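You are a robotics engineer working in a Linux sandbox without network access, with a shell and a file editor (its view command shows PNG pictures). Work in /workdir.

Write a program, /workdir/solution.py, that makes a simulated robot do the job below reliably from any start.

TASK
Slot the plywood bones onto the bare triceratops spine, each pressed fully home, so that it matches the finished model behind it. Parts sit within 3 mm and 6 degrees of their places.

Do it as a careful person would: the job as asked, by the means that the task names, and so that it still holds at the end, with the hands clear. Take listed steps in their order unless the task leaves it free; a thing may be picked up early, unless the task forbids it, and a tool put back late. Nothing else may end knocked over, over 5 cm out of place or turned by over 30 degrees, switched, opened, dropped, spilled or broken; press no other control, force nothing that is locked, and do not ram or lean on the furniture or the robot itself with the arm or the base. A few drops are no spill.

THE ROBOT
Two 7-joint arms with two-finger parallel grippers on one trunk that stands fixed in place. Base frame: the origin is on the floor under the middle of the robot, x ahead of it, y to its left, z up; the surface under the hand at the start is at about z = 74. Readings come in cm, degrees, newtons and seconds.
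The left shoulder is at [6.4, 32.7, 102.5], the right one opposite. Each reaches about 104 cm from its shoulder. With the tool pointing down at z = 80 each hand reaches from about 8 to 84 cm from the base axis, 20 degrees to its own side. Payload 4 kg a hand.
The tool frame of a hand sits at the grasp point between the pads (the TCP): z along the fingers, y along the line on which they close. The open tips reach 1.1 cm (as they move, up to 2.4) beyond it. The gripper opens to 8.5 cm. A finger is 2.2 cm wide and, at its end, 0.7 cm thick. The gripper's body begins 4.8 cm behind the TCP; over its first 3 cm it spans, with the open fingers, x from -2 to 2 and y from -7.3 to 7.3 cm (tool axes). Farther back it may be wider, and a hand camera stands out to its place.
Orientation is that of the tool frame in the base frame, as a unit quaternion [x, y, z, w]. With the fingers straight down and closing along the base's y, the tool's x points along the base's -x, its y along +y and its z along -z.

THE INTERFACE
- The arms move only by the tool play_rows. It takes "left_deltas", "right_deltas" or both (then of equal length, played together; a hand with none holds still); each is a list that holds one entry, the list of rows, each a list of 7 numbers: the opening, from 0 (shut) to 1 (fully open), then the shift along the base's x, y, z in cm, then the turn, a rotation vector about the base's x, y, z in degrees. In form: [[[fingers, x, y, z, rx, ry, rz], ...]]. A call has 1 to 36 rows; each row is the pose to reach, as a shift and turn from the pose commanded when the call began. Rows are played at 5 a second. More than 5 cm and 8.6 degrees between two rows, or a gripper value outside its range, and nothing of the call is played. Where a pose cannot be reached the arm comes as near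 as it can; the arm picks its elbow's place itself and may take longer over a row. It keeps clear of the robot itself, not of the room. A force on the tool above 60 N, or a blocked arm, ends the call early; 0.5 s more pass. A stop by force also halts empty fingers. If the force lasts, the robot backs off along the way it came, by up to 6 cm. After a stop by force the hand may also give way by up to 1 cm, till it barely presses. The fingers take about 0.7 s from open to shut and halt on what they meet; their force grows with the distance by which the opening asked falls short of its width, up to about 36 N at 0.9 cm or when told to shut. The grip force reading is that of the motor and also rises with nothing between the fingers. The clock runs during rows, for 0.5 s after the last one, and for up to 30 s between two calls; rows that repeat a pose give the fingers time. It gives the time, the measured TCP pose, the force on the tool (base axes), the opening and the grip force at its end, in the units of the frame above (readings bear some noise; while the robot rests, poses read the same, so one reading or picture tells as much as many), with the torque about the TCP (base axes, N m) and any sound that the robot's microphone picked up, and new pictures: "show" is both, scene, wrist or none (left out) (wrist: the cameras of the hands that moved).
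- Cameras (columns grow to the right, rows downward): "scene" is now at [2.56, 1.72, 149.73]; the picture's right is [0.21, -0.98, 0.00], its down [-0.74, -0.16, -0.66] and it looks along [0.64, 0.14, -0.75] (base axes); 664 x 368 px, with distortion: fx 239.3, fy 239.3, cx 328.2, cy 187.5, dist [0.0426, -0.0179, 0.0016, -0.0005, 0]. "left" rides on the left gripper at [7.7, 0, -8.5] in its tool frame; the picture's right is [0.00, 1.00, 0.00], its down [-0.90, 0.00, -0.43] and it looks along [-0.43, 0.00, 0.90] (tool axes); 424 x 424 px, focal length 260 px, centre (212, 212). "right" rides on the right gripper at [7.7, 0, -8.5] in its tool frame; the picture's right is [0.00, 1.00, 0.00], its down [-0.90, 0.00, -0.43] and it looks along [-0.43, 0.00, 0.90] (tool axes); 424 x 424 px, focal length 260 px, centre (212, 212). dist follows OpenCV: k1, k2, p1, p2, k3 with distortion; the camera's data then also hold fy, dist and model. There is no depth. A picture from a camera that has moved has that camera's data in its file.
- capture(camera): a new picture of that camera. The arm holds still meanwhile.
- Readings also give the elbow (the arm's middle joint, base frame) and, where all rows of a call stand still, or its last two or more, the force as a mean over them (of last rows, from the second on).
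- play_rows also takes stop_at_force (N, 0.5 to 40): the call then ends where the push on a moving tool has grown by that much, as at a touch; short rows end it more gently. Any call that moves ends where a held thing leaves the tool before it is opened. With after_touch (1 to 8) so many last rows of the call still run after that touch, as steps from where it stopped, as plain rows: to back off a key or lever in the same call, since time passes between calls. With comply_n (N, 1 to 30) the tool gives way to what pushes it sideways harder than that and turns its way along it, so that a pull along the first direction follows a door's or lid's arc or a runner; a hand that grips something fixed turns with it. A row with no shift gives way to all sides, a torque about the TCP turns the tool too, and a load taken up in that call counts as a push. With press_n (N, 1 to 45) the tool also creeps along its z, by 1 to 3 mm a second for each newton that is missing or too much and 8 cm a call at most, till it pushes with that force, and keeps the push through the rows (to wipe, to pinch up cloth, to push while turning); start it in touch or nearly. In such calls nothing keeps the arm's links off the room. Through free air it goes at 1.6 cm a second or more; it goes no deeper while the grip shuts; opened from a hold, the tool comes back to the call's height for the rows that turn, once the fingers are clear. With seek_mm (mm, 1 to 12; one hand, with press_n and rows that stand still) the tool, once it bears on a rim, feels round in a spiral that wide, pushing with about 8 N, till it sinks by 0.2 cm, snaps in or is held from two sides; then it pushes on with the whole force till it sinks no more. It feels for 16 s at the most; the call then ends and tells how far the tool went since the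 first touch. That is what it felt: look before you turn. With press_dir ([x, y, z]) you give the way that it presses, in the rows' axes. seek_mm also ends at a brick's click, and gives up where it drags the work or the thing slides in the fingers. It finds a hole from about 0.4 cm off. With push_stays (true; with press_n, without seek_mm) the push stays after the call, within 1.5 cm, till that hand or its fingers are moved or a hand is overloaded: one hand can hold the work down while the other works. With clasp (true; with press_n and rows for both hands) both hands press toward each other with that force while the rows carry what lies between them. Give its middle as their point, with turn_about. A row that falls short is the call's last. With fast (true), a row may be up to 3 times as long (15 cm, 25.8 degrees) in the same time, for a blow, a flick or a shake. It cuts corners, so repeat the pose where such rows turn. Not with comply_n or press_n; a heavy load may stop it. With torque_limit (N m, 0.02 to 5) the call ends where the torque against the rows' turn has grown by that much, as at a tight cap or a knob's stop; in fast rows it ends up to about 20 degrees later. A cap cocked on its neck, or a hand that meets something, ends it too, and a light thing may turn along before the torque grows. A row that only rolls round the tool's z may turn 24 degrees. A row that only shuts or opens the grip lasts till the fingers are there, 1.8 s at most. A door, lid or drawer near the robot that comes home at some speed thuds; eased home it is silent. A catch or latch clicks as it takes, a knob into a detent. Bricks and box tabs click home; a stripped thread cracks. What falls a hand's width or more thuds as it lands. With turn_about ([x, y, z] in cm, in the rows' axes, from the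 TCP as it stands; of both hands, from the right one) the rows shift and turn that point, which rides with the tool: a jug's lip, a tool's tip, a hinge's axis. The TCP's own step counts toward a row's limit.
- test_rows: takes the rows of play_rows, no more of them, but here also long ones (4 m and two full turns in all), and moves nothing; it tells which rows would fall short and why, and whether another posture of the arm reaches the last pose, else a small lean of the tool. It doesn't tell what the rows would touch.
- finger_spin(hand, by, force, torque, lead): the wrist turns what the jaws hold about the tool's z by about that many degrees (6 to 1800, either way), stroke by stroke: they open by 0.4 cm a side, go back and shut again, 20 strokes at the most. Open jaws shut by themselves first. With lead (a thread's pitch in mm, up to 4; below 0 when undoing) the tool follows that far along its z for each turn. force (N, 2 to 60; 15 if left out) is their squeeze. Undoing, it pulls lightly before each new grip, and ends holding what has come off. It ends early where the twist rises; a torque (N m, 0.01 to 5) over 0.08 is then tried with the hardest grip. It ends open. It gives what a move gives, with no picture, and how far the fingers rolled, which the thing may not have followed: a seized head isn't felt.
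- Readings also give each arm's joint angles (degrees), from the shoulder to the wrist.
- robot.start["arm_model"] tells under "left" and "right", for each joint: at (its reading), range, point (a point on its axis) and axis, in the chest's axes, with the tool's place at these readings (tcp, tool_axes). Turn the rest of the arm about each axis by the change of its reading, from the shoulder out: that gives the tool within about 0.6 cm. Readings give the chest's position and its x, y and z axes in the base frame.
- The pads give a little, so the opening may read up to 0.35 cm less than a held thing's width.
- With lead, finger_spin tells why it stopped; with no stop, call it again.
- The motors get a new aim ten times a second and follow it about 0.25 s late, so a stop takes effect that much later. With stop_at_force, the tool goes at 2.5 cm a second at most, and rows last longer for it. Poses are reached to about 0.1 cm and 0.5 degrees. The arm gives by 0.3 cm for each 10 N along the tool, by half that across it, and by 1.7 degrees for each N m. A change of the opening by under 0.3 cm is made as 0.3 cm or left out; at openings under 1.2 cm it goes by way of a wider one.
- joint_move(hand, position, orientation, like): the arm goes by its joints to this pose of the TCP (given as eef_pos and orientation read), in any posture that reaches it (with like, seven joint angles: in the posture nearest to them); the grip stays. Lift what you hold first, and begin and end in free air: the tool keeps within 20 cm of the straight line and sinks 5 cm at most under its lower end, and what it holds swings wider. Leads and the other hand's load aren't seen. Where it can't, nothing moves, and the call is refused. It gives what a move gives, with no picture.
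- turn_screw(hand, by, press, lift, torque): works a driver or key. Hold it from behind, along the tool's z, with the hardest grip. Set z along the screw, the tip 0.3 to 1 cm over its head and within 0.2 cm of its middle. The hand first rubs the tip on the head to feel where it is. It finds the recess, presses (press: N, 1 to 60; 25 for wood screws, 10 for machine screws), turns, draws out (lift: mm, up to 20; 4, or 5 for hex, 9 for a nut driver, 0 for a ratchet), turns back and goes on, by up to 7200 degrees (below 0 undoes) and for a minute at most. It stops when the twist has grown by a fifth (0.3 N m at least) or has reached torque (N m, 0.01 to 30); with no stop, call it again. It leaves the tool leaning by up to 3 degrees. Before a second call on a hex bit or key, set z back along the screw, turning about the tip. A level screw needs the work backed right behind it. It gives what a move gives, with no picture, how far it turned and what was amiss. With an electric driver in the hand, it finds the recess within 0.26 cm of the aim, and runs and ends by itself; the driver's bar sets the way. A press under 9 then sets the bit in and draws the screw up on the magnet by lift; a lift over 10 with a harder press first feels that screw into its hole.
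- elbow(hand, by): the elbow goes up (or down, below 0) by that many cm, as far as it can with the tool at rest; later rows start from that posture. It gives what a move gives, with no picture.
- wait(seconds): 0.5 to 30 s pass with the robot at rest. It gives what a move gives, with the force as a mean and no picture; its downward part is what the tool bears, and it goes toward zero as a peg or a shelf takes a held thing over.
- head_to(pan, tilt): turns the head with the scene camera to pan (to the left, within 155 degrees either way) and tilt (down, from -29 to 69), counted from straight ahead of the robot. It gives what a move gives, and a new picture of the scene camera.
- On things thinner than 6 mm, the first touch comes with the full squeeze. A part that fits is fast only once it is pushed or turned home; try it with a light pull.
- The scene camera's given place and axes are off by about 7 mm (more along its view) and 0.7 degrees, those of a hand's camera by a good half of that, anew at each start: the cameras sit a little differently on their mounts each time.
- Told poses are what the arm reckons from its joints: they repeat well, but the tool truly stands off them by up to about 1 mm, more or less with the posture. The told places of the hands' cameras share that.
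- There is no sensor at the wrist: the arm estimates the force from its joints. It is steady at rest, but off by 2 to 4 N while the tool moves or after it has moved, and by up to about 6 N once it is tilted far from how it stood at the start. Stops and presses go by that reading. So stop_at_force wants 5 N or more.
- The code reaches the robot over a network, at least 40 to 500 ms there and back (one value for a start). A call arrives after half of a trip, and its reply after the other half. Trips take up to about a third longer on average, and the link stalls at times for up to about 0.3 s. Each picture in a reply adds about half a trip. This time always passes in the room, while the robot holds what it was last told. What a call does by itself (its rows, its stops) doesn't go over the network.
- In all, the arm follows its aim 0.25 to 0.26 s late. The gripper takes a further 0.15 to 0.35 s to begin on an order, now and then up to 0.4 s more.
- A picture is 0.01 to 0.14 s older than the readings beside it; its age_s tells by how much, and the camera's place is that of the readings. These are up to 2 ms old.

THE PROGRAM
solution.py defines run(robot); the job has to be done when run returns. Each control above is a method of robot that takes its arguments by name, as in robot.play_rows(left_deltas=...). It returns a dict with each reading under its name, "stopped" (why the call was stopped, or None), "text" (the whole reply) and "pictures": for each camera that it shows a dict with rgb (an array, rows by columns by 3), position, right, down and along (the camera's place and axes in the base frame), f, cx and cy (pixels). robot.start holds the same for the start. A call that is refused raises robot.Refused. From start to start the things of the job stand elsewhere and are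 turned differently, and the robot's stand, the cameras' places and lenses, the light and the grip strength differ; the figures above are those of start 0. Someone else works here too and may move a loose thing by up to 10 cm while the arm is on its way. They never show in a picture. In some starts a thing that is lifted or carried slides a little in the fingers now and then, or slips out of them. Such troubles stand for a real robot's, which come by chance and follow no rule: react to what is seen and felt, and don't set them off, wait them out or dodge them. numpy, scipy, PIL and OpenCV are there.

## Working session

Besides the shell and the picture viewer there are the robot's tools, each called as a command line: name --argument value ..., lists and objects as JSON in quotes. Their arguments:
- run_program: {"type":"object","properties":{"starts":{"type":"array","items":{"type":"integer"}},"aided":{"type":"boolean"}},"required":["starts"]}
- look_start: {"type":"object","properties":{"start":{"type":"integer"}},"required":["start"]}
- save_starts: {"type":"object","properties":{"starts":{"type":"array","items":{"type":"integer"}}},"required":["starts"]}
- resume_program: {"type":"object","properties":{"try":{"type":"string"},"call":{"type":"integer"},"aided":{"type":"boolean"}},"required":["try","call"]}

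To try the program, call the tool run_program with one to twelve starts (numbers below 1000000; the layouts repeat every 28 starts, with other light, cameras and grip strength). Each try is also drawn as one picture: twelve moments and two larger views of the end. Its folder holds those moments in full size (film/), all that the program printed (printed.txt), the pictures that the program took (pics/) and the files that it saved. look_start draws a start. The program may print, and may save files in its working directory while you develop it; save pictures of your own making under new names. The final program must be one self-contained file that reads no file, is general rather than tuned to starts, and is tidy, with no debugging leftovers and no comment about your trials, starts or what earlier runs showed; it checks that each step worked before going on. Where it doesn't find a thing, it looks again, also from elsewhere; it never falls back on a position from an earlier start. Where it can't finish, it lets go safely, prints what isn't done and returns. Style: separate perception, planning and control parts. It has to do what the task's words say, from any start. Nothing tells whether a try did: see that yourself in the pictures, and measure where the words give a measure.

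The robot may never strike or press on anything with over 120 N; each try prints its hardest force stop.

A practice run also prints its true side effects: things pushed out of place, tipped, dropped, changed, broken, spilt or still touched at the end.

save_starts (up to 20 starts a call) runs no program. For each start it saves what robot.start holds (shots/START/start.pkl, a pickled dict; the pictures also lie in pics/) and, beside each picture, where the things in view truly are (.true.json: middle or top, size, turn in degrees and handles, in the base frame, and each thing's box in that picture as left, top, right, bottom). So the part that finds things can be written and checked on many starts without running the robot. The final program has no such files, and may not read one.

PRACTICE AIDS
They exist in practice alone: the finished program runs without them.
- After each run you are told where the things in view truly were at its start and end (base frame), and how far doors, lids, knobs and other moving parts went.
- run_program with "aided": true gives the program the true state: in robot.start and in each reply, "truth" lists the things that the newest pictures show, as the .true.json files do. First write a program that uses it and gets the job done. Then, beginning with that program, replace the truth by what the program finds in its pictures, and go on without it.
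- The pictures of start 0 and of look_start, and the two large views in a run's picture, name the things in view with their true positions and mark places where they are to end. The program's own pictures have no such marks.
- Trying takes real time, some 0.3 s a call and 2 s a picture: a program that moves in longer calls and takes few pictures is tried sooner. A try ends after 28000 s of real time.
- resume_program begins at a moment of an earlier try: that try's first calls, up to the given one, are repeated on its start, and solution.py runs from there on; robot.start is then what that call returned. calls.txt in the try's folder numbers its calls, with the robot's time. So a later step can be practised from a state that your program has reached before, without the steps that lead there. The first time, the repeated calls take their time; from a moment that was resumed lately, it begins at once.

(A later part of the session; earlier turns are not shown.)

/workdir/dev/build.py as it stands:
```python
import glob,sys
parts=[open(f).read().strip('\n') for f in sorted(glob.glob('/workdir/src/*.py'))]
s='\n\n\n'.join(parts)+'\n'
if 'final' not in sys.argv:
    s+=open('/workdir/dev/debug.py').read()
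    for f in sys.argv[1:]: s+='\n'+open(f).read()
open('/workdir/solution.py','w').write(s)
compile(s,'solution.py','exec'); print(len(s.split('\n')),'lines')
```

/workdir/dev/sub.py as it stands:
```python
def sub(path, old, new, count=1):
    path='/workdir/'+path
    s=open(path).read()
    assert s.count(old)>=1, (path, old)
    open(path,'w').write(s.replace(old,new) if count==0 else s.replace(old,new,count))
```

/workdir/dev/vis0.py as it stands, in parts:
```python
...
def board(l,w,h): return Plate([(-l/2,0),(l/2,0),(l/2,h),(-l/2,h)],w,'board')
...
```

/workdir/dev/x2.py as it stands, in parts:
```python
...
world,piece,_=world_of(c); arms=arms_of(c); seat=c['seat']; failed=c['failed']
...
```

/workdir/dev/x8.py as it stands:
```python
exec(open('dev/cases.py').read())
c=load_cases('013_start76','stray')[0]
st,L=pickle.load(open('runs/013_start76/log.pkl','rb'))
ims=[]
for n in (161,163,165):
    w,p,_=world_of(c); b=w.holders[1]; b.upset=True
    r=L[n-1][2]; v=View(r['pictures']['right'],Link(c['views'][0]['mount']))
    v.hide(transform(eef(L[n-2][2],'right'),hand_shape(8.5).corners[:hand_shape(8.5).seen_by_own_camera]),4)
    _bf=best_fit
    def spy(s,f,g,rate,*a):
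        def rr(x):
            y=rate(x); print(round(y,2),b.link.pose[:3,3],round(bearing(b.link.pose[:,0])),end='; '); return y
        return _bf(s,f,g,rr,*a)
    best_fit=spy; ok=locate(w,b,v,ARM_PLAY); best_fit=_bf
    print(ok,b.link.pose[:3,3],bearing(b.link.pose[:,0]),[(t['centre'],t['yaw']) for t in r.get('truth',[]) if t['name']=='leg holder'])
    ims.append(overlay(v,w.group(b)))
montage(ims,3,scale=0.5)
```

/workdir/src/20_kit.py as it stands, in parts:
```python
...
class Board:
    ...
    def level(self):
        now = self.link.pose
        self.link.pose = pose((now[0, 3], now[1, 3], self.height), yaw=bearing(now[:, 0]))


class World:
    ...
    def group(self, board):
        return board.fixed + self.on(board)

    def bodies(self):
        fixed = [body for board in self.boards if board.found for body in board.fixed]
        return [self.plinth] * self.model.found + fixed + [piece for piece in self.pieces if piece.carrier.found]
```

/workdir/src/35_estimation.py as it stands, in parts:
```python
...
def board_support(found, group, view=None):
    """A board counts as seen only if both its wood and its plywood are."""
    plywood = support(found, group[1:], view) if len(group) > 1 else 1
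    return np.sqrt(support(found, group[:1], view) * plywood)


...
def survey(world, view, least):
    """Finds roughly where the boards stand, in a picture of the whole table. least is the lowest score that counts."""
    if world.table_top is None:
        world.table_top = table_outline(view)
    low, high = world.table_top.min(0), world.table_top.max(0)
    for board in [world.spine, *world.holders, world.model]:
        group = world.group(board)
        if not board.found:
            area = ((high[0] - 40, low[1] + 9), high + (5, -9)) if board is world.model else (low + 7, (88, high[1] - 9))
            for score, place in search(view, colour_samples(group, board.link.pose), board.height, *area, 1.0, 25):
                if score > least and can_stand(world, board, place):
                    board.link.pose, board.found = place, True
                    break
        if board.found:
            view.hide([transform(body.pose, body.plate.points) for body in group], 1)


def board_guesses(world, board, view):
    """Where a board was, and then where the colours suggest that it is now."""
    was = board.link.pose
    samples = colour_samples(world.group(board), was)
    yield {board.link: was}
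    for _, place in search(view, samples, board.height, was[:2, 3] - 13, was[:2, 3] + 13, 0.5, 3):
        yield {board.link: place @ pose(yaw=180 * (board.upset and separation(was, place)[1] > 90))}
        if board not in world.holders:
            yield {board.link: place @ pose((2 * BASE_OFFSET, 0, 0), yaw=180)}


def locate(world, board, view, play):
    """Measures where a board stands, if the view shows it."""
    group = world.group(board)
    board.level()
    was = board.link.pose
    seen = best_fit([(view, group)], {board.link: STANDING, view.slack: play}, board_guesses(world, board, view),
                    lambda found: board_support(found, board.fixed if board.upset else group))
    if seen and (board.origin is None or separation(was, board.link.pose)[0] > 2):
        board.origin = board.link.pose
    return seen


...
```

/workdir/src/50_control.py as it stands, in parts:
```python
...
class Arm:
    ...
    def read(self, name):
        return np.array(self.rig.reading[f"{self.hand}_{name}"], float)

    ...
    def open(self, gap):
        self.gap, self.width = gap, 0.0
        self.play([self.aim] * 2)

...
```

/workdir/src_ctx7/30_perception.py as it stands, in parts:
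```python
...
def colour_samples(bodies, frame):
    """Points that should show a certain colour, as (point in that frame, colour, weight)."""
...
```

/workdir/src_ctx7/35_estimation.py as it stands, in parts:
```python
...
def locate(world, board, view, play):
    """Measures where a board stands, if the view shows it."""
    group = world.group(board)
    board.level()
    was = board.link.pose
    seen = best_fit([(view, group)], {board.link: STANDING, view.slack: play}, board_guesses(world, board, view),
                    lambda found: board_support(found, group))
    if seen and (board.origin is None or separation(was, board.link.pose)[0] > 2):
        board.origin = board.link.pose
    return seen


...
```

```bash
cd /workdir && export OMP_NUM_THREADS=1 OPENBLAS_NUM_THREADS=1 && python3 - <<'E'
exec(open('dev/sub.py').read())
sub('src/35_estimation.py','''    samples = colour_samples(world.group(board), was)
''','''    samples = colour_samples(world.intact(board), was)
''')
sub('src/35_estimation.py','''    group = world.group(board)
    board.level()''','''    group = world.intact(board)
    board.level()''')
sub('src/35_estimation.py','board_support(found, board.fixed if board.upset else group))','board_support(found, group))')
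sub('src/35_estimation.py','''        group = world.group(board)
        if not board.found:''','''        group = world.intact(board)
        if not board.found:''')
sub('src/20_kit.py','''    def bodies(self):''','''    def intact(self, board):
        """What can be counted on to be seen of a board."""
        return board.fixed if board.upset else self.group(board)

    def bodies(self):''')
E
python3 dev/x8.py; grep -n "def colour_samples" -A28 src/30_perception.py; grep -n "def search" -A32 src/30_perception.py
```

```text
0.36 [ 72.11 -33.79  74.  ] -110; 0.93 [ 73.63 -28.7   74.01] -127; True [ 73.63 -28.7   74.01] -127.08191615302425 [([73.7, -28.6, 74.9], -127.0)]
0.29 [ 72.27 -33.8   74.  ] -109; 0.93 [ 73.62 -28.7   74.  ] -127; True [ 73.62 -28.7   74.  ] -126.98079378708952 [([73.7, -28.6, 74.9], -127.0)]
0.36 [ 71.84 -33.62  74.  ] -111; 0.92 [ 73.58 -28.75  74.  ] -127; True [ 73.58 -28.75  74.  ] -126.90500602028992 [([73.7, -28.6, 74.9], -127.0)]
287:def colour_samples(bodies, frame):
288-    """Points that should show a certain colour, as (point in that frame, colour, weight)."""
289-    groups = {"wood": [], "surround": [], "ply": []}
290-    for body in bodies:
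291-        plate, to_frame = body.plate, inverse(frame) @ body.pose
292-        if plate.colour == "wood":
293-            length, width, height = plate.high
294-            for x, y in itertools.product(np.linspace(0.7 - length, length - 0.7, 9), np.linspace(0.7 - width, width - 0.7, 5)):
295-                groups["wood"].append((transform(to_frame, (x, y, height)), "wood"))
296-            for share, side in itertools.product(np.linspace(-1, 1, 9), (-1, 1)):
297-                for x, y in ((share * length, side * (width + 1.8)), (side * (length + 1.8), share * width)):
298-                    groups["surround"].append((transform(to_frame, (x, y, height / 2)), "grey"))
299-        elif plate is not POST:
300-            groups["ply"] += [(transform(to_frame, (x, 0, z)), plate.colour) for x, z in plate.inner_points(1.1)]
301-    groups = [group for group in groups.values() if group]
302-    return [(point, colour, 1 / len(group) / len(groups)) for group in groups for point, colour in group]
303-
304-
305-def search(view, samples, height, low, high, step, count=1):
306-    """The level poses within an area that best explain the colours, as (score, pose)."""
307-    pad = int(max(np.linalg.norm(point[:2]) for point, _, _ in samples) / step) + 2
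308-    xs, ys = (np.arange(-pad, (high[i] - low[i]) / step + pad + 1) * step + low[i] for i in (0, 1))
309-    shape = len(xs) - 2 * pad, len(ys) - 2 * pad
310-    keys = [(round(point[2] / step) * step, colour) for point, colour, _ in samples]
311-    maps = {colour: view.likeness(colour) for colour in {colour for _, colour in keys}}
312-    layers = {(z, colour): view.sample(maps[colour], np.stack(np.broadcast_arrays(xs[:, None], ys, height + z), -1))
313-              for z, colour in set(keys)}
314-    points, yaws = np.array([point for point, _, _ in samples]), np.arange(0, 360, 5)
315-    scores = np.zeros((len(yaws), *shape), np.float32)
305:def search(view, samples, height, low, high, step, count=1):
306-    """The level poses within an area that best explain the colours, as (score, pose)."""
307-    pad = int(max(np.linalg.norm(point[:2]) for point, _, _ in samples) / step) + 2
308-    xs, ys = (np.arange(-pad, (high[i] - low[i]) / step + pad + 1) * step + low[i] for i in (0, 1))
309-    shape = len(xs) - 2 * pad, len(ys) - 2 * pad
310-    keys = [(round(point[2] / step) * step, colour) for point, colour, _ in samples]
311-    maps = {colour: view.likeness(colour) for colour in {colour for _, colour in keys}}
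312-    layers = {(z, colour): view.sample(maps[colour], np.stack(np.broadcast_arrays(xs[:, None], ys, height + z), -1))
313-              for z, colour in set(keys)}
314-    points, yaws = np.array([point for point, _, _ in samples]), np.arange(0, 360, 5)
315-    scores = np.zeros((len(yaws), *shape), np.float32)
316-    for score, yaw in zip(scores, yaws):
317-        cells = np.round(transform(pose(yaw=yaw), points)[:, :2] / step).astype(int) + pad
318-        for (i, j), key, (_, _, weight) in zip(cells, keys, samples):
319-            score += weight * layers[key][i:i + shape[0], j:j + shape[1]]
320-    results, apart = [], int(3 / step)
321-    for _ in range(count):
322-        k, i, j = np.unravel_index(scores.argmax(), scores.shape)
323-        results.append((float(scores[k, i, j]), pose((xs[i + pad], ys[j + pad], height), yaw=yaws[k])))
324-        scores[np.abs(wrapped(yaws - yaws[k])) < 40, max(i - apart, 0):i + apart + 1, max(j - apart, 0):j + apart + 1] = -1
325-    return results
```

```bash
cd /workdir && python3 dev/build.py dev/d2.py
```

```text
2902 lines
```

run_program --starts '[76,90,85,86,87,88,89,91,92,93,94,95]' --aided true

```text
start 76: the program ran to its end; ended at 984 s after 367 calls; force stops 0; side effects: none; picture: runs/014_start76/film.png
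truly, at the start (base frame, cm): dinosaur spine middle [65.3, 0.4, 80.8], turned -102.0 degrees; middle rib middle [60.4, 37.3, 78.1], turned 154.0 degrees; long rib middle [64.7, 36.0, 78.9], turned 154.0 degrees; short rib middle [56.4, 39.2, 77.4], turned 154.0 degrees; brown hip bone middle [60.5, 27.4, 77.3], turned 154.0 degrees; green hind leg middle [76.2, -30.7, 79.6], turned -108.0 degrees; green hind leg middle [73.7, -38.3, 79.6], turned -108.0 degrees; yellow shoulder bone middle [56.6, 29.4, 77.3], turned 154.0 degrees; blue foreleg middle [71.5, -29.1, 79.3], turned -108.0 degrees; blue foreleg middle [69.0, -36.7, 79.3], turned -108.0 degrees; orange frill middle [52.4, 30.8, 77.7], turned 154.0 degrees; bone holder middle [58.3, 33.0, 74.9], turned -116.0 degrees
truly, at the end (base frame, cm): dinosaur spine middle [65.3, 0.4, 80.8], turned -102.0 degrees; middle rib middle [66.0, 3.8, 85.4], turned 78.0 degrees; long rib middle [65.4, 1.1, 84.6], turned 78.0 degrees; short rib middle [64.8, -1.6, 85.8], turned 78.0 degrees; brown hip bone middle [66.6, 6.6, 86.1], turned 78.0 degrees; green hind leg middle [63.4, 8.1, 81.8], turned -102.0 degrees; green hind leg middle [70.2, 6.6, 81.8], turned -102.0 degrees; yellow shoulder bone middle [64.2, -4.4, 85.6], turned 78.0 degrees; blue foreleg middle [60.6, -4.6, 81.4], turned -102.0 degrees; blue foreleg middle [67.5, -6.0, 81.4], turned -102.0 degrees; orange frill middle [63.5, -7.7, 86.1], turned 78.0 degrees; bone holder middle [58.3, 33.0, 74.9], turned -116.0 degrees
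hind leg: the piece slipped out of the right hand
foreleg: the piece slipped out of the right hand
long rib: the piece slipped out of the left hand
short rib: the piece slipped out of the left hand
done 10 CPU 172 calls 367 t 983.5

start 90: the program ran to its end; ended at 878 s after 314 calls; force stops 0; side effects: none; picture: runs/014_start90/film.png
truly, at the start (base frame, cm): dinosaur spine middle [58.1, 5.8, 80.8], turned -105.0 degrees; middle rib middle [65.7, 39.5, 78.1], turned 152.0 degrees; long rib middle [69.9, 38.1, 78.9], turned 152.0 degrees; short rib middle [61.8, 41.6, 77.4], turned 152.0 degrees; brown hip bone middle [65.4, 29.7, 77.3], turned 152.0 degrees; green hind leg middle [67.3, -21.8, 79.6], turned -61.0 degrees; green hind leg middle [71.2, -28.9, 79.6], turned -61.0 degrees; yellow shoulder bone middle [61.6, 31.8, 77.3], turned 152.0 degrees; blue foreleg middle [62.9, -24.2, 79.3], turned -61.0 degrees; blue foreleg middle [66.8, -31.2, 79.3], turned -61.0 degrees; orange frill middle [57.4, 33.4, 77.7], turned 152.0 degrees; bone holder middle [63.4, 35.3, 74.9], turned -118.0 degrees
truly, at the end (base frame, cm): dinosaur spine middle [58.1, 5.7, 80.8], turned -105.0 degrees; middle rib middle [59.1, 9.2, 85.4], turned 75.0 degrees; long rib middle [58.3, 6.5, 84.6], turned 75.0 degrees; short rib middle [57.6, 3.8, 85.8], turned 75.0 degrees; brown hip bone middle [59.8, 11.9, 86.1], turned 75.0 degrees; green hind leg middle [63.4, 11.8, 81.8], turned -105.0 degrees; green hind leg middle [56.6, 13.6, 81.8], turned -105.0 degrees; yellow shoulder bone middle [56.9, 1.1, 85.6], turned 75.0 degrees; blue foreleg middle [60.0, -0.8, 81.4], turned -105.0 degrees; blue foreleg middle [53.3, 1.1, 81.4], turned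 -105.0 degrees; orange frill middle [56.0, -2.2, 86.1], turned 75.0 degrees; bone holder middle [63.5, 35.3, 74.9], turned -118.0 degrees
hind leg: the piece slipped out of the right hand
middle rib: the piece slipped out of the left hand
done 10 CPU 131 calls 314 t 877.6

start 85: the program ran to its end; ended at 703 s after 264 calls; force stops 0; side effects: none; picture: runs/014_start85/film.png
truly, at the start (base frame, cm): dinosaur spine middle [57.8, -3.2, 80.8], turned 2.0 degrees; middle rib middle [49.9, 25.5, 78.1], turned -147.0 degrees; long rib middle [53.2, 28.5, 78.9], turned -147.0 degrees; short rib middle [46.2, 23.1, 77.4], turned -147.0 degrees; brown hip bone middle [58.3, 20.5, 77.3], turned -147.0 degrees; green hind leg middle [71.4, -29.5, 79.6], turned -64.0 degrees; green hind leg middle [74.9, -36.7, 79.6], turned -64.0 degrees; yellow shoulder bone middle [54.6, 18.1, 77.3], turned -147.0 degrees; blue foreleg middle [66.9, -31.6, 79.3], turned -64.0 degrees; blue foreleg middle [70.4, -38.8, 79.3], turned -64.0 degrees; orange frill middle [51.2, 15.3, 77.7], turned -147.0 degrees; bone holder middle [52.5, 21.4, 74.9], turned -57.0 degrees; leg holder middle [70.9, -34.1, 74.9], turned -64.0 degrees
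truly, at the end (base frame, cm): dinosaur spine middle [57.8, -3.2, 80.8], turned 2.0 degrees; middle rib middle [54.2, -3.4, 85.4], turned -178.0 degrees; long rib middle [57.0, -3.2, 84.6], turned -178.0 degrees; short rib middle [59.8, -3.1, 85.8], turned -178.0 degrees; brown hip bone middle [51.5, -3.5, 86.1], turned -178.0 degrees; green hind leg middle [50.4, 0.0, 81.8], turned 2.0 degrees; green hind leg middle [50.7, -7.0, 81.8], turned 2.0 degrees; yellow shoulder bone middle [62.6, -3.0, 85.6], turned -178.0 degrees; blue foreleg middle [63.7, -6.5, 81.4], turned 3.0 degrees; blue foreleg middle [63.4, 0.5, 81.4], turned 2.0 degrees; orange frill middle [66.0, -2.9, 86.1], turned -177.0 degrees
done 10 CPU 79 calls 264 t 703.3

start 86: the program ran to its end; ended at 861 s after 323 calls; force stops 0; side effects: none; picture: runs/014_start86/film.png
truly, at the start (base frame, cm): dinosaur spine middle [59.0, -4.0, 80.8], turned -178.0 degrees; middle rib middle [69.0, 39.1, 78.1], turned 160.0 degrees; long rib middle [73.4, 38.3, 78.9], turned 160.0 degrees; short rib middle [64.9, 40.6, 77.4], turned 160.0 degrees; brown hip bone middle [70.2, 29.4, 77.3], turned 160.0 degrees; green hind leg middle [67.7, -28.4, 79.6], turned -113.0 degrees; green hind leg middle [64.5, -35.7, 79.6], turned -113.0 degrees; yellow shoulder bone middle [66.0, 30.8, 77.3], turned 160.0 degrees; blue foreleg middle [63.1, -26.4, 79.3], turned -113.0 degrees; blue foreleg middle [59.9, -33.8, 79.3], turned -113.0 degrees; orange frill middle [61.7, 31.9, 77.7], turned 160.0 degrees
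truly, at the end (base frame, cm): dinosaur spine middle [59.0, -4.0, 80.8], turned -178.0 degrees; middle rib middle [62.6, -3.8, 85.4], turned 2.0 degrees; long rib middle [59.8, -4.0, 84.6], turned 2.0 degrees; short rib middle [57.0, -4.0, 85.8], turned 2.0 degrees; brown hip bone middle [65.4, -3.7, 86.1], turned 2.0 degrees; green hind leg middle [66.1, -0.2, 81.8], turned -178.0 degrees; green hind leg middle [66.4, -7.2, 81.8], turned -178.0 degrees; yellow shoulder bone middle [54.2, -4.2, 85.6], turned 2.0 degrees; blue foreleg middle [53.1, -0.7, 81.4], turned -178.0 degrees; blue foreleg middle [53.4, -7.7, 81.4], turned -178.0 degrees; orange frill middle [50.8, -4.3, 86.1], turned 2.0 degrees
hind leg: the piece slipped out of the right hand
foreleg: the piece slipped out of the right hand
done 10 CPU 134 calls 323 t 861.2

start 87: the program ran to its end; ended at 880 s after 338 calls; force stops 0; side effects: none; picture: runs/014_start87/film.png
truly, at the start (base frame, cm): dinosaur spine middle [61.2, -5.6, 80.8], turned -64.0 degrees; middle rib middle [59.6, 28.3, 78.1], turned -171.0 degrees; long rib middle [63.8, 29.7, 78.9], turned -171.0 degrees; short rib middle [55.3, 27.6, 77.4], turned -171.0 degrees; brown hip bone middle [65.3, 20.3, 77.3], turned -171.0 degrees; green hind leg middle [57.6, -32.8, 79.6], turned -101.0 degrees; green hind leg middle [56.1, -40.6, 79.6], turned -101.0 degrees; yellow shoulder bone middle [60.9, 19.6, 77.3], turned -171.0 degrees; blue foreleg middle [52.7, -31.8, 79.3], turned -101.0 degrees; blue foreleg middle [51.2, -39.7, 79.3], turned -101.0 degrees; orange frill middle [56.7, 18.5, 77.7], turned -171.0 degrees; leg holder middle [54.4, -36.2, 74.9], turned -101.0 degrees; bone holder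 middle [60.3, 23.6, 74.9], turned -81.0 degrees
truly, at the end (base frame, cm): dinosaur spine middle [61.2, -5.7, 80.8], turned -64.0 degrees; middle rib middle [59.7, -2.5, 85.4], turned -64.0 degrees; long rib middle [60.9, -5.0, 84.6], turned -64.0 degrees; short rib middle [62.1, -7.5, 85.8], turned -64.0 degrees; brown hip bone middle [58.4, 0.0, 86.1], turned -64.0 degrees; green hind leg middle [54.9, -0.7, 81.8], turned -64.0 degrees; green hind leg middle [61.2, 2.4, 81.8], turned -64.0 degrees; yellow shoulder bone middle [63.4, -10.0, 85.6], turned -63.0 degrees; blue foreleg middle [60.7, -12.4, 81.4], turned -63.0 degrees; blue foreleg middle [66.9, -9.3, 81.4], turned -64.0 degrees; orange frill middle [64.9, -13.0, 86.1], turned 116.0 degrees; leg holder middle [54.2, -36.2, 74.9], turned -101.0 degrees
foreleg: the piece slipped out of the right hand
long rib: the piece slipped out of the left hand
short rib: the piece slipped out of the left hand
done 10 CPU 136 calls 338 t 880.0

start 88: the program ran to its end; ended at 1775 s after 645 calls; force stops 0; side effects: none; picture: runs/014_start88/film.png
truly, at the start (base frame, cm): dinosaur spine middle [64.6, -10.3, 80.8], turned 12.0 degrees; middle rib middle [55.8, 24.3, 78.1], turned 140.0 degrees; long rib middle [59.6, 22.1, 78.9], turned 140.0 degrees; short rib middle [52.4, 27.1, 77.4], turned 140.0 degrees; brown hip bone middle [53.6, 14.8, 77.3], turned 140.0 degrees; green hind leg middle [60.4, -31.5, 79.6], turned -82.0 degrees; green hind leg middle [61.5, -39.4, 79.6], turned -82.0 degrees; yellow shoulder bone middle [50.2, 17.6, 77.3], turned 140.0 degrees; blue foreleg middle [55.4, -32.2, 79.3], turned -82.0 degrees; blue foreleg middle [56.6, -40.1, 79.3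], turned -82.0 degrees; orange frill middle [46.5, 20.0, 77.7], turned 140.0 degrees; bone holder middle [52.7, 20.6, 74.9], turned -130.0 degrees; leg holder middle [58.5, -35.8, 74.9], turned -82.0 degrees
truly, at the end (base frame, cm): dinosaur spine middle [64.6, -10.3, 80.8], turned 12.0 degrees; middle rib middle [61.2, -11.1, 85.4], turned 12.0 degrees; long rib middle [63.9, -10.5, 84.6], turned 12.0 degrees; short rib middle [66.6, -9.9, 85.8], turned 11.0 degrees; brown hip bone middle [58.4, -11.6, 86.1], turned 12.0 degrees; green hind leg middle [58.3, -15.2, 81.8], turned 12.0 degrees; green hind leg middle [56.9, -8.4, 81.8], turned 11.0 degrees; yellow shoulder bone middle [69.4, -9.3, 85.6], turned -168.0 degrees; blue foreleg middle [71.0, -12.5, 81.4], turned 12.0 degrees; blue foreleg middle [69.6, -5.7, 81.4], turned 12.0 degrees; orange frill middle [72.7, -8.6, 86.1], turned 12.0 degrees; leg holder middle [58.4, -35.8, 74.9], turned -82.0 degrees
long rib: the piece slipped out of the left hand
short rib: the piece slipped out of the right hand
short rib: the grasp does not suit its seat
frill: the grasp does not suit its seat
frill: the grasp does not suit its seat
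frill: the grasp does not suit its seat
frill: the grasp does not suit its seat
frill: the grasp does not suit its seat
frill: the grasp does not suit its seat
frill: the grasp does not suit its seat
frill: the grasp does not suit its seat
done 10 CPU 169 calls 645 t 1775.2

start 89: the program ran to its end; ended at 868 s after 339 calls; force stops 0; side effects: none; picture: runs/014_start89/film.png
truly, at the start (base frame, cm): dinosaur spine middle [50.4, 17.3, 80.8], turned 157.0 degrees; middle rib middle [46.1, 46.9, 78.1], turned -154.0 degrees; long rib middle [49.8, 49.4, 78.9], turned -154.0 degrees; short rib middle [42.1, 44.9, 77.4], turned -154.0 degrees; brown hip bone middle [53.9, 40.9, 77.3], turned -154.0 degrees; green hind leg middle [51.4, -20.4, 79.6], turned -125.0 degrees; green hind leg middle [46.8, -27.0, 79.6], turned -125.0 degrees; yellow shoulder bone middle [49.9, 38.9, 77.3], turned -154.0 degrees; blue foreleg middle [47.3, -17.5, 79.3], turned -125.0 degrees; blue foreleg middle [42.8, -24.1, 79.3], turned -125.0 degrees; orange frill middle [46.2, 36.6, 77.7], turned -154.0 degrees; bone holder middle [48.2, 42.5, 74.9], turned -64.0 degrees; leg holder middle [47.1, -22.2, 74.9], turned -125.0 degrees
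truly, at the end (base frame, cm): dinosaur spine middle [50.4, 17.4, 80.8], turned 157.0 degrees; middle rib middle [53.7, 16.0, 85.4], turned 158.0 degrees; long rib middle [51.1, 17.1, 84.6], turned 157.0 degrees; short rib middle [48.5, 18.1, 85.8], turned 158.0 degrees; brown hip bone middle [56.3, 14.9, 86.1], turned 157.0 degrees; green hind leg middle [58.4, 17.8, 81.8], turned 157.0 degrees; green hind leg middle [55.7, 11.4, 81.8], turned 158.0 degrees; yellow shoulder bone middle [45.9, 19.2, 85.6], turned 157.0 degrees; blue foreleg middle [46.4, 22.8, 81.4], turned 158.0 degrees; blue foreleg middle [43.7, 16.4, 81.4], turned 157.0 degrees; orange frill middle [42.8, 20.5, 86.1], turned 157.0 degrees; bone holder middle [48.3, 42.6, 74.9], turned -64.0 degrees; leg holder middle [47.0, -22.1, 74.9], turned -125.0 degrees
shoulder bone: the piece slipped out of the left hand
hind leg: the piece slipped out of the left hand
done 10 CPU 139 calls 339 t 867.5

start 91: the program ran to its end; ended at 714 s after 277 calls; force stops 0; side effects: none; picture: runs/014_start91/film.png
truly, at the start (base frame, cm): dinosaur spine middle [63.2, -2.4, 80.8], turned 39.0 degrees; middle rib middle [68.1, 34.8, 78.1], turned 173.0 degrees; long rib middle [72.6, 35.0, 78.9], turned 173.0 degrees; short rib middle [63.7, 35.3, 77.4], turned 173.0 degrees; brown hip bone middle [71.4, 25.5, 77.3], turned 173.0 degrees; green hind leg middle [72.6, -29.3, 79.6], turned -91.0 degrees; green hind leg middle [72.4, -37.3, 79.6], turned -91.0 degrees; yellow shoulder bone middle [67.0, 26.1, 77.3], turned 173.0 degrees; blue foreleg middle [67.6, -29.2, 79.3], turned -91.0 degrees; blue foreleg middle [67.4, -37.2, 79.3], turned -91.0 degrees; orange frill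 middle [62.6, 26.1, 77.7], turned 173.0 degrees; bone holder middle [67.5, 30.0, 74.9], turned -97.0 degrees
truly, at the end (base frame, cm): dinosaur spine middle [63.3, -2.4, 80.8], turned 39.0 degrees; middle rib middle [60.5, -4.6, 85.4], turned 39.0 degrees; long rib middle [62.7, -2.9, 84.6], turned 39.0 degrees; short rib middle [64.9, -1.1, 85.8], turned 39.0 degrees; brown hip bone middle [58.3, -6.4, 86.1], turned -141.0 degrees; green hind leg middle [59.8, -9.7, 81.8], turned 39.0 degrees; green hind leg middle [55.5, -4.2, 81.8], turned 39.0 degrees; yellow shoulder bone middle [67.0, 0.6, 85.6], turned 39.0 degrees; blue foreleg middle [70.0, -1.5, 81.4], turned 39.0 degrees; blue foreleg middle [65.6, 3.9, 81.4], turned 39.0 degrees; orange frill middle [69.7, 2.8, 86.1], turned -141.0 degrees
foreleg: the piece slipped out of the right hand
done 10 CPU 122 calls 277 t 713.8

start 92: the program ran to its end; ended at 1086 s after 388 calls; force stops 0; side effects: none; picture: runs/014_start92/film.png
truly, at the start (base frame, cm): dinosaur spine middle [55.7, -0.7, 80.8], turned -159.0 degrees; middle rib middle [61.0, 33.8, 78.1], turned 170.0 degrees; long rib middle [65.5, 33.8, 78.9], turned 170.0 degrees; short rib middle [56.7, 34.5, 77.4], turned 170.0 degrees; brown hip bone middle [63.9, 24.4, 77.3], turned 170.0 degrees; green hind leg middle [70.4, -19.0, 79.6], turned -86.0 degrees; green hind leg middle [71.0, -26.9, 79.6], turned -86.0 degrees; yellow shoulder bone middle [59.6, 25.1, 77.3], turned 170.0 degrees; blue foreleg middle [65.4, -19.3, 79.3], turned -86.0 degrees; blue foreleg middle [66.0, -27.3, 79.3], turned -86.0 degrees; orange frill middle [55.2, 25.4, 77.7], turned 170.0 degrees; bone holder middle [60.2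, 29.1, 74.9], turned -100.0 degrees; leg holder middle [68.2, -23.1, 74.9], turned -86.0 degrees; finished model middle [90.5, -0.2, 90.6], turned -115.0 degrees
truly, at the end (base frame, cm): dinosaur spine middle [55.7, -0.7, 80.8], turned -159.0 degrees; middle rib middle [59.0, 0.6, 85.4], turned 21.0 degrees; long rib middle [56.4, -0.4, 84.6], turned -158.0 degrees; short rib middle [53.8, -1.4, 85.8], turned 21.0 degrees; brown hip bone middle [61.6, 1.6, 86.1], turned -159.0 degrees; green hind leg middle [61.2, 5.1, 81.8], turned -159.0 degrees; green hind leg middle [63.7, -1.4, 81.8], turned -159.0 degrees; yellow shoulder bone middle [51.2, -2.4, 85.6], turned -159.0 degrees; blue foreleg middle [49.0, 0.5, 81.4], turned -159.0 degrees; blue foreleg middle [51.6, -6.0, 81.4], turned -159.0 degrees; orange frill middle [48.0, -3.7, 86.1], turned -159.0 degrees
shoulder bone: the piece slipped out of the left hand
hind leg: the piece slipped out of the right hand
long rib: the piece slipped out of the left hand
short rib: the piece slipped out of the left hand
done 10 CPU 182 calls 388 t 1085.7

start 93: the program ran to its end; ended at 1086 s after 387 calls; force stops 0; side effects: none; picture: runs/014_start93/film.png
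truly, at the start (base frame, cm): dinosaur spine middle [70.9, 2.1, 80.8], turned -94.0 degrees; middle rib middle [56.2, 35.5, 78.1], turned -169.0 degrees; long rib middle [60.4, 37.0, 78.9], turned -169.0 degrees; short rib middle [51.9, 34.7, 77.4], turned -169.0 degrees; brown hip bone middle [62.1, 27.7, 77.3], turned -169.0 degrees; green hind leg middle [71.4, -23.2, 79.6], turned -62.0 degrees; green hind leg middle [75.1, -30.2, 79.6], turned -62.0 degrees; yellow shoulder bone middle [57.8, 26.9, 77.3], turned -169.0 degrees; blue foreleg middle [66.9, -25.5, 79.3], turned -62.0 degrees; blue foreleg middle [70.7, -32.6, 79.3], turned -62.0 degrees; orange frill middle [53.6, 25.6, 77.7], turned -169.0 degrees; bone holder middle [57.1, 30.8, 74.9], turned -79.0 degrees
truly, at the end (base frame, cm): dinosaur spine middle [66.6, 1.8, 80.8], turned -94.0 degrees; middle rib middle [66.8, 5.3, 85.4], turned -94.0 degrees; long rib middle [66.6, 2.5, 84.6], turned -94.0 degrees; short rib middle [66.5, -0.3, 85.8], turned -94.0 degrees; brown hip bone middle [67.1, 8.1, 86.1], turned -94.0 degrees; green hind leg middle [70.6, 8.7, 81.8], turned -94.0 degrees; green hind leg middle [63.6, 9.2, 81.8], turned -95.0 degrees; yellow shoulder bone middle [66.2, -3.0, 85.6], turned -94.0 degrees; blue foreleg middle [69.7, -4.2, 81.4], turned -94.0 degrees; blue foreleg middle [62.7, -3.7, 81.4], turned -94.0 degrees; orange frill middle [66.0, -6.4, 86.1], turned -94.0 degrees; bone holder middle [57.0, 30.8, 74.9], turned -80.0 degrees
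hip bone: the piece slipped out of the left hand
foreleg: the piece slipped out of the right hand
short rib: the piece slipped out of the left hand
done 10 CPU 157 calls 387 t 1085.3

start 94: the program ran to its end; ended at 864 s after 312 calls; force stops 0; side effects: none; picture: runs/014_start94/film.png
truly, at the start (base frame, cm): dinosaur spine middle [70.2, -2.0, 80.8], turned -136.0 degrees; middle rib middle [74.3, 34.8, 78.1], turned -178.0 degrees; long rib middle [78.6, 35.6, 78.9], turned -178.0 degrees; short rib middle [69.9, 34.6, 77.4], turned -178.0 degrees; brown hip bone middle [79.0, 26.1, 77.3], turned -178.0 degrees; green hind leg middle [62.4, -29.4, 79.6], turned -52.0 degrees; green hind leg middle [67.3, -35.7, 79.6], turned -52.0 degrees; yellow shoulder bone middle [74.6, 26.0, 77.3], turned -178.0 degrees; blue foreleg middle [58.4, -32.4, 79.3], turned -52.0 degrees; blue foreleg middle [63.3, -38.8, 79.3], turned -52.0 degrees; orange frill middle [70.2, 25.3, 77.7], turned -178.0 degrees; leg holder middle [62.8, -34.1, 74.9], turned -52.0 degrees
truly, at the end (base frame, cm): dinosaur spine middle [66.5, -2.3, 80.8], turned -136.0 degrees; middle rib middle [69.1, 0.1, 85.4], turned -136.0 degrees; long rib middle [67.1, -1.8, 84.6], turned 44.0 degrees; short rib middle [65.0, -3.8, 85.8], turned -136.0 degrees; brown hip bone middle [71.1, 2.1, 86.1], turned -136.0 degrees; green hind leg middle [74.1, 0.2, 81.8], turned -136.0 degrees; green hind leg middle [69.3, 5.2, 81.8], turned -136.0 degrees; yellow shoulder bone middle [63.0, -5.7, 85.6], turned -136.0 degrees; blue foreleg middle [64.8, -8.9, 81.4], turned -136.0 degrees; blue foreleg middle [59.9, -3.8, 81.4], turned -136.0 degrees; orange frill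 middle [60.6, -8.0, 86.1], turned -136.0 degrees; leg holder middle [62.8, -34.1, 74.9], turned -52.0 degrees
middle rib: the piece slipped out of the left hand
done 10 CPU 142 calls 312 t 864.2

start 95: the program ran to its end; ended at 1224 s after 457 calls; force stops 0; side effects: none; picture: runs/014_start95/film.png
truly, at the start (base frame, cm): dinosaur spine middle [64.5, 8.9, 80.8], turned -109.0 degrees; middle rib middle [62.6, 47.6, 78.1], turned 154.0 degrees; long rib middle [66.8, 46.2, 78.9], turned 154.0 degrees; short rib middle [58.6, 49.5, 77.4], turned 154.0 degrees; brown hip bone middle [62.6, 37.7, 77.3], turned 154.0 degrees; green hind leg middle [59.2, -16.8, 79.6], turned -93.0 degrees; green hind leg middle [58.8, -24.8, 79.6], turned -93.0 degrees; yellow shoulder bone middle [58.7, 39.7, 77.3], turned 154.0 degrees; blue foreleg middle [54.2, -16.6, 79.3], turned -93.0 degrees; blue foreleg middle [53.8, -24.6, 79.3], turned -93.0 degrees; orange frill middle [54.5, 41.2, 77.7], turned 154.0 degrees; bone holder middle [60.5, 43.2, 74.9], turned -116.0 degrees; leg holder middle [56.5, -20.7, 74.9], turned -93.0 degrees
truly, at the end (base frame, cm): dinosaur spine middle [64.5, 8.9, 80.8], turned -109.0 degrees; middle rib middle [65.7, 12.3, 85.4], turned 71.0 degrees; long rib middle [64.8, 9.6, 84.6], turned 71.0 degrees; short rib middle [63.8, 7.0, 85.8], turned 71.0 degrees; brown hip bone middle [66.6, 14.9, 86.1], turned 71.0 degrees; green hind leg middle [70.2, 14.6, 81.8], turned -109.0 degrees; green hind leg middle [63.6, 16.9, 81.8], turned -109.0 degrees; yellow shoulder bone middle [62.9, 4.3, 85.6], turned 71.0 degrees; blue foreleg middle [59.3, 4.6, 81.4], turned -109.0 degrees; blue foreleg middle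 [65.9, 2.3, 81.4], turned -109.0 degrees; orange frill middle [61.8, 1.1, 86.1], turned 71.0 degrees; bone holder middle [60.5, 43.2, 74.9], turned -117.0 degrees
shoulder bone: the piece slipped out of the left hand
shoulder bone: the piece slipped out of the right hand
hind leg: the piece slipped out of the left hand
foreleg: the piece slipped out of the right hand
foreleg: it lay where it could not be gripped
short rib: the piece slipped out of the left hand
done 10 CPU 221 calls 457 t 1224.1
```

```bash
cd /workdir && grep -n "PRINT\|CRASH\|DROP" runs/014_start88/trace.txt | cut -c1-150; n=$(grep -n "> advance  frill" runs/014_start88/trace.txt | head -1 | cut -d: -f1); sed -n "$n,$((n+150))p" runs/014_start88/trace.txt | grep -v "capture" | cut -c1-190
```

```text
550:    DROP
555:PRINT long rib: the piece slipped out of the left hand
702:    DROP
707:PRINT short rib: the piece slipped out of the right hand
790:PRINT short rib: the grasp does not suit its seat
916:PRINT frill: the grasp does not suit its seat
984:PRINT frill: the grasp does not suit its seat
1050:PRINT frill: the grasp does not suit its seat
1117:PRINT frill: the grasp does not suit its seat
1183:PRINT frill: the grasp does not suit its seat
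1249:PRINT frill: the grasp does not suit its seat
1316:PRINT frill: the grasp does not suit its seat
1384:PRINT frill: the grasp does not suit its seat
1519:PRINT done 10 CPU 169 calls 645 t 1775.2
> advance  frill
  > take  frill
    > sight  right bone holder [46.4 19.7 80.6]
      #327 t917 l 22r [ 35.29  52.22 104.96] F [ 0.4 -0.9 -1.4] gap 1.48 [-52, 8, -21, 98, 3, 75, -3] 
      #328 t922 r 20r [50.49  6.57 94.91] F [ 0.6 -4.   1.6] gap 8.51 [37, 29, -1, 92, -12, 36, -52] 
      #329 t926 r 13r [46.41 19.83 93.91] F [ 0.2 -3.2  2. ] gap 8.51 [48, 43, -11, 65, 11, 57, -10] 
      > locate  bone holder  
        fit [0.74] slack [-0.   -0.    0.    0.   -0.01 -0.  ]
        bone holder [52.85 20.49 74.01] -129.7 ERR [ 0.05 -0.11] 0.3
        = True cpu 0.4
      =  cpu 0.5
    > pinch  right [46.5 19.7 80.6]
      #331 t929 r 2r [46.41 19.82 93.9 ] F [ 0.2 -3.3  2. ] gap 2.0 [47, 43, -11, 65, 11, 57, -10] 
      #332 t936 r 22r [46.44 19.78 80.65] F [ 0.1 -2.7  2.4] gap 2.0 [48, 52, -9, 74, 13, 40, -11] 
      #333 t937 r 2r [46.45 19.78 80.68] F [ 0.3 -2.8  2.4] gap 0.59 [48, 52, -9, 74, 13, 40, -11] 
      = True cpu 0.0
    #334 t939 r 5r [46.38 19.78 82.11] F [-0.8 -2.6 -0.1] gap 0.59 [48, 51, -10, 74, 12, 42, -11] 
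    holds frill right tilt 15 tool in piece [ 0.17 -0.    5.9 ] pad 5.0
  > hover  right frill
    #335 t944 r 22r [72.39 -8.85 97.41] F [-1.7 -4.   0.3] gap 0.59 [10, 64, -27, 17, 10, 96, 82] 
    > watch  right frill
      #336 t950 l 21r [ 50.47   9.62 101.36] F [-1.4  1.9 -1.7] gap 8.48 [-2, 24, -54, 98, 44, 57, 48] 
      #337 t953 l 11r [57.1  -8.47 99.68] F [-0.9 -0.4 -0.5] gap 8.48 [25, 45, -52, 75, 70, 71, 94] 
    > gauge  frill  
      fit [0.62] slack [-0.07  0.02  0.04 -0.02  0.   -0.07]
      spine [ 64.72 -10.43  74.  ] 11.9 ERR [ 0.12 -0.13] -0.1
      grip [ 0.1  -0.02 -0.12  0.05 -0.4   0.02] mounted [-0.   0.  -0.1] [-0. -0.  0.]
      piece off seat [ 0.02 -0.06  8.3   3.03 -0.37 -0.67]
      = True cpu 2.3
    TROUBLE the grasp does not suit its seat
  TROUBLE the grasp does not suit its seat
PRINT frill: the grasp does not suit its seat
> recover 
  > get_clear  left
  > get_clear  right
    #340 t957 r 3r [72.37 -8.8  97.52] F [-0.9 -2.8  0.2] gap 0.59 [10, 64, -27, 17, 10, 96, 82] 
  > straighten  left
    #341 t959 l 4r [ 57.05  -8.56 104.98] F [-0.7 -0.4  0. ] gap 8.48 [26, 42, -53, 69, 66, 76, 100] 
    #342 t965 l 0rjoint_move [ 35.41  52.1  104.96] F [ 0.  -2.1 -0.6] gap 8.48 [-33, 7, 0, 99, 0, 75, 0] 
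> advance  frill
  > regrasp  frill
    relay 5.4 face w0.6 wk0.0 at [-2.29  0.    0.07] fwd [0.34 0.   0.94] [-0.04  1.   -0.01] [-0.04 -1.   -0.01]
    > hand_over  frill  [ 49.2   2.6 100.3]
      #343 t968 l 3r [ 35.27  52.08 104.96] F [-0.3 -0.6 -1.2] gap 8.48 [-33, 6, 0, 100, 0, 74, 0] 
      #344 t973 r 17r [ 50.73  -3.15 100.98] F [ 0.  -4.8 -0.2] gap 0.59 [-36, 69, -59, 103, -53, 46, 69] 
      #345 t975 r 0relbow [ 50.7   -3.15 100.91] F [ 0.1 -4.3 -0.3] gap 0.59 [-14, 52, -18, 104, -80, 78, 84] 
      #346 t977 l 2r [ 35.29  52.1  104.95] F [-0.7 -1.6 -0.4] gap 1.96 [-33, 6, 0, 100, 0, 74, 0] 
      #348 t980 l 12r [ 47.4   13.15 111.66] F [-0.7 -1.4 -1.2] gap 1.96 [-21, 10, -17, 106, -55, 66, 42] 
      #350 t984 l 9r [ 51.7   17.23 101.2 ] F [ 0.5 -1.7 -1. ] gap 1.96 [-31, 54, -20, 97, -64, 86, 77] 
      > gauge_held  frill  True
        fit [0.73] slack [-0.04  0.12  0.02 -0.14 -0.04 -0.05] [-0.03 -0.    0.    0.   -0.02 -0.  ]
        in hand [ 0.15 -0.03 -0.14  0.01 -0.06 -0.03] ERR [-0.05 -0.04 -0.06] tilt 84/84
        = True cpu 0.5
      #352 t987 l 7r [ 51.31   8.7  101.09] F [-0.4 -1.4 -0.8] gap 1.96 [-24, 54, -24, 102, -71, 78, 80] 
      #353 t990 l 15r [ 51.13   3.22 100.98] F [-0.7 -0.6 -2.3] gap 1.96 [-19, 54, -26, 103, -76, 72, 82] 
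      #354 t992 l 2r [ 51.11   3.22 101.  ] F [-0.8 -1.3  0.1] gap 0.59 [-19, 54, -26, 102, -76, 73, 82] 
      #355 t994 r 2r [ 50.72  -3.17 100.88] F [-0.4 -4.4  0.2] gap 2.0 [-14, 52, -18, 104, -80, 78, 84] 
      #356 t998 r 15r [ 51.25 -17.11 101.12] F [-1.7 -3.4  0.8] gap 2.0 [-27, 53, -14, 98, -67, 91, 80] 
      #357 t1002 r 17r [ 35.25 -51.98 105.05] F [ 0.3 -2.5  0.4] gap 2.0 [-19, 6, 17, 100, -2, 74, 2] 
    relay 3.4 face w0.6 wk0.0 at [-0.17  0.    5.9 ] fwd [ 0.26  0.   -0.97] [-0.15 -0.95 -0.26] [-0.15  0.95 -0.26]
    > hand_over  frill  [50.3  2.9 99.8]
      #358 t1005 l 9r [ 51.42   2.99 101.73] F [-0.5 -2.9 -0.7] gap 0.59 [-16, 47, -26, 94, -61, 70, 101] 
      #359 t1006 r 2r [ 35.26 -51.99 105.04] F [ 0.2 -2.4  0.5] gap 2.0 [-19, 6, 17, 100, -2, 74, 2] 
      #361 t1011 r 19r [ 42.61 -12.51 108.38] F [-0.8 -3.5  0.2] gap 2.0 [-4, -2, 1, 131, -77, 51, -78] 
      #363 t1014 r 8r [ 52.59 -16.26 103.96] F [ 0.4 -2.8  1.3] gap 2.0 [-14, 44, 1, 87, -63, 96, -76] 
      > gauge_held  frill  True
        fit [0.77] slack [-0.05  0.03  0.01 -0.06 -0.04 -0.  ] [-0.    0.02  0.01 -0.02  0.   -0.  ]
        in hand [-0.08  0.01  0.   -0.    0.19 -0.05] ERR [ 0.01 -0.08 -0.03] tilt 88/88
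        = True cpu 0.6
      #365 t1017 r 7r [ 51.32  -8.23 101.72] F [-1.4 -4.9  1.4] gap 2.0 [-7, 44, -2, 94, -68, 87, -73] 
      #366 t1021 r 15r [ 50.42  -3.01 100.29] F [-0.4 -4.8  1.7] gap 2.0 [-1, 44, -3, 97, -73, 82, -71] 
      #367 t1022 r 2r [ 50.44  -3.02 100.29] F [-0.1 -4.5  1.9] gap 0.59 [-1, 44, -3, 97, -73, 82, -71] 
      #368 t1024 l 2r [ 51.46   3.   101.74] F [ 0.3 -1.6 -1.9] gap 2.0 [-16, 47, -26, 94, -62, 70, 101] 
      #369 t1028 l 15r [ 53.55  16.41 105.39] F [-0.5 -4.4 -1. ] gap 2.0 [-27, 46, -24, 84, -53, 87, 96] 
      #370 t1033 l 20r [ 35.32  52.1  104.95] F [-0.6 -1.4 -0.9] gap 2.0 [-24, 6, 10, 99, -1, 75, 2] 
    relay 1.7 None
    = None cpu 3.6
  > hover  right frill
    #371 t1038 r 21r [66.51 -7.51 99.18] F [-1.4 -2.9  0.3] gap 0.59 [4, 50, -7, 50, -29, 80, 28] 
    #372 t1041 r 12r [72.36 -8.94 97.44] F [-0.5 -2.9 -0.7] gap 0.59 [12, 62, -8, 18, -8, 95, 85] 
    > watch  right frill
      #373 t1046 l 21r [ 50.47   9.48 101.36] F [-0.8  0.3 -0.6] gap 8.51 [17, 17, -25, 99, 30, 50, 60] 
      #374 t1049 l 11r [57.03 -8.64 99.71] F [-0.7  0.5 -0.7] gap 8.51 [35, 39, -29, 75, 55, 60, 99] 
    > gauge  frill  
      fit [0.63] slack [-0.07  0.07  0.05 -0.05  0.   -0.08]
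      spine [ 64.74 -10.43  73.99] 11.9 ERR [ 0.14 -0.13] -0.1
      grip [-0.05  0.02 -0.09 -0.03  0.38  0.01] mounted [-0.1  0.  -0.2] [-0. -0. -0.]
      piece off seat [-0.1   0.08  8.37 -3.13  0.42 -0.83]
      = True cpu 2.5
    TROUBLE the grasp does not suit its seat
  TROUBLE the grasp does not suit its seat
PRINT frill: the grasp does not suit its seat
> recover 
  > get_clear  left
  > get_clear  right
    #377 t1054 r 3r [72.36 -8.93 97.52] F [-0.4 -2.4  0.6] gap 0.59 [12, 62, -8, 18, -8, 95, 85] 
> advance  frill
  > regrasp  frill
    relay 5.0 face w0.6 wk0.0 at [-2.29  0.    0.07] fwd [0.34 0.   0.94] [-0.15  0.95 -0.26] [-0.15 -0.95 -0.26]
    > hand_over  frill  [50.3  3.  99.8]
      #378 t1060 l 21r [ 41.87  33.86 103.49] F [-0.4 -1.8 -0.8] gap 8.51 [-8, 1, -6, 109, 0, 59, 33] 
      #379 t1063 l 11r [ 35.4   52.16 104.98] F [-1.  -0.9 -2.2] gap 8.51 [-24, 6, 11, 99, -1, 74, 2] 
      #380 t1068 r 21r [58.74 -5.85 99.59] F [ 0.  -3.1  1.3] gap 0.59 [-1, 44, -4, 77, -55, 76, -24] 
      #381 t1071 r 12r [ 50.5   -2.99 100.18] F [ 0.3 -4.1  2.5] gap 0.59 [-2, 44, -4, 97, -72, 81, -71] 
      #382 t1074 l 2r [ 35.41  52.14 104.98] F [-0.7 -1.2 -0.6] gap 1.96 [-24, 6, 11, 99, -1, 74, 2] 
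      #384 t1078 l 17r [ 43.17  12.46 109.81] F [-0.7  0.1 -1.5] gap 1.96 [-7, -2, -2, 129, -76, 52, 100] 
      #386 t1081 l 9r [ 53.54  16.43 105.3 ] F [-0.8 -2.  -1.1] gap 1.96 [-16, 44, -3, 85, -63, 96, 102] 
      > gauge_held  frill  True
        fit [0.72] slack [ 0.03  0.09  0.01 -0.13  0.05 -0.03] [ 0.03  0.08  0.01 -0.1   0.04 -0.02]
        in hand [-0.04  0.02 -0.01 -0.    0.69 -0.01] ERR [ 0.02 -0.06 -0.06] tilt 88/87
        = True cpu 0.8
      #388 t1085 l 7r [ 52.31   8.19 103.09] F [-0.3 -1.6 -0.6] gap 1.96 [-9, 44, -6, 91, -67, 86, 104] 
      #389 t1088 l 15r [ 51.46   2.98 101.66] F [-0.4 -1.4 -1.2] gap 1.96 [-4, 44, -8, 94, -70, 80, 106] 
      #390 t1090 l 2r [ 51.47   2.99 101.68] F [-0.7 -1.6 -1.3] gap 0.59 [-4, 44, -8, 94, -70, 80, 106] 
      #391 t1092 r 2r [ 50.49  -2.97 100.19] F [-1.5 -4.9  1.6] gap 2.0 [-2, 44, -4, 97, -72, 81, -71] 
      #392 t1096 r 15r [ 52.61 -16.3  103.9 ] F [-2.3 -2.8  0.5] gap 2.0 [-14, 44, 0, 87, -63, 96, -75] 
      #393 t1100 r 18r [ 35.3  -52.02 105.02] F [ 0.3 -0.8  0.8] gap 2.0 [-27, 6, 8, 100, -1, 74, 1] 
    relay 3.4 face w0.6 wk0.0 at [-0.17  0.    5.9 ] fwd [ 0.26  0.   -0.97] [-0.15 -0.95 -0.26] [-0.15  0.95 -0.26]
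    > hand_over  frill  [50.3  2.9 99.8]
      #394 t1101 l 3r [ 51.49   2.98 101.79] F [-0.3 -2.1 -2.8] gap 0.59 [-4, 44, -8, 94, -70, 80, 106] 
      #395 t1102 r 2r [ 35.3  -52.02 105.01] F [ 0.3 -0.8  0.9] gap 2.0 [-27, 6, 8, 100, -1, 74, 1] 
      #397 t1108 r 19r [ 42.7  -12.55 108.24] F [-1.2 -5.3  1. ] gap 2.0 [-12, -1, -7, 131, -78, 52, -76] 
      #399 t1110 r 8r [ 52.67 -16.36 103.91] F [-1.9 -5.2  0.3] gap 2.0 [-18, 44, -6, 87, -60, 93, -77] 
      > gauge_held  frill  True
        fit [0.71] slack [-0.07  0.03  0.01 -0.06 -0.05 -0.  ] [-0.03  0.01  0.   -0.01 -0.02 -0.01]
        in hand [-0.03 -0.   -0.11  0.03 -0.19 -0.07] ERR [ 0.08 -0.06 -0.05] tilt 87/87
        = True cpu 0.6
      #401 t1114 r 7r [ 51.39  -8.06 101.72] F [-0.4 -4.9  0. ] gap 2.0 [-11, 44, -9, 94, -65, 83, -74] 
      #402 t1118 r 15r [ 50.61  -2.89 100.22] F [-1.1 -5.3  1.3] gap 2.0 [-6, 45, -11, 96, -69, 77, -73] 
      #403 t1119 r 2r [ 50.53  -2.87 100.26] F [-2.  -5.2  1.7] gap 0.59 [-6, 45, -11, 96, -69, 77, -73] 
      #404 t1121 l 2r [ 51.47   3.07 101.8 ] F [-0.2 -2.8 -1.7] gap 2.0 [-4, 44, -8, 94, -70, 80, 106] 
      #405 t1125 l 15r [ 53.54  16.42 105.4 ] F [-0.9 -4.1 -0.6] gap 2.0 [-16, 44, -4, 84, -62, 96, 101] 
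      #406 t1130 l 20r [ 35.3   52.16 104.94] F [ 1.  -1.2  0.1] gap 2.0 [-8, 6, 29, 100, -3, 75, 5] 
    relay 1.7 None
```

```bash
cd /workdir && grep -c CRASH runs/014_*/trace.txt; grep -h "joint_move" runs/014_*/trace.txt | wc -l; grep -h "REFUSED" runs/014_*/trace.txt | cut -c1-220 | sort | uniq -c | sort -rn | head
```

```text
runs/014_start76/trace.txt:0
runs/014_start85/trace.txt:0
runs/014_start86/trace.txt:0
runs/014_start87/trace.txt:0
runs/014_start88/trace.txt:0
runs/014_start89/trace.txt:0
runs/014_start90/trace.txt:0
runs/014_start91/trace.txt:0
runs/014_start92/trace.txt:0
runs/014_start93/trace.txt:0
runs/014_start94/trace.txt:0
runs/014_start95/trace.txt:0
37
```

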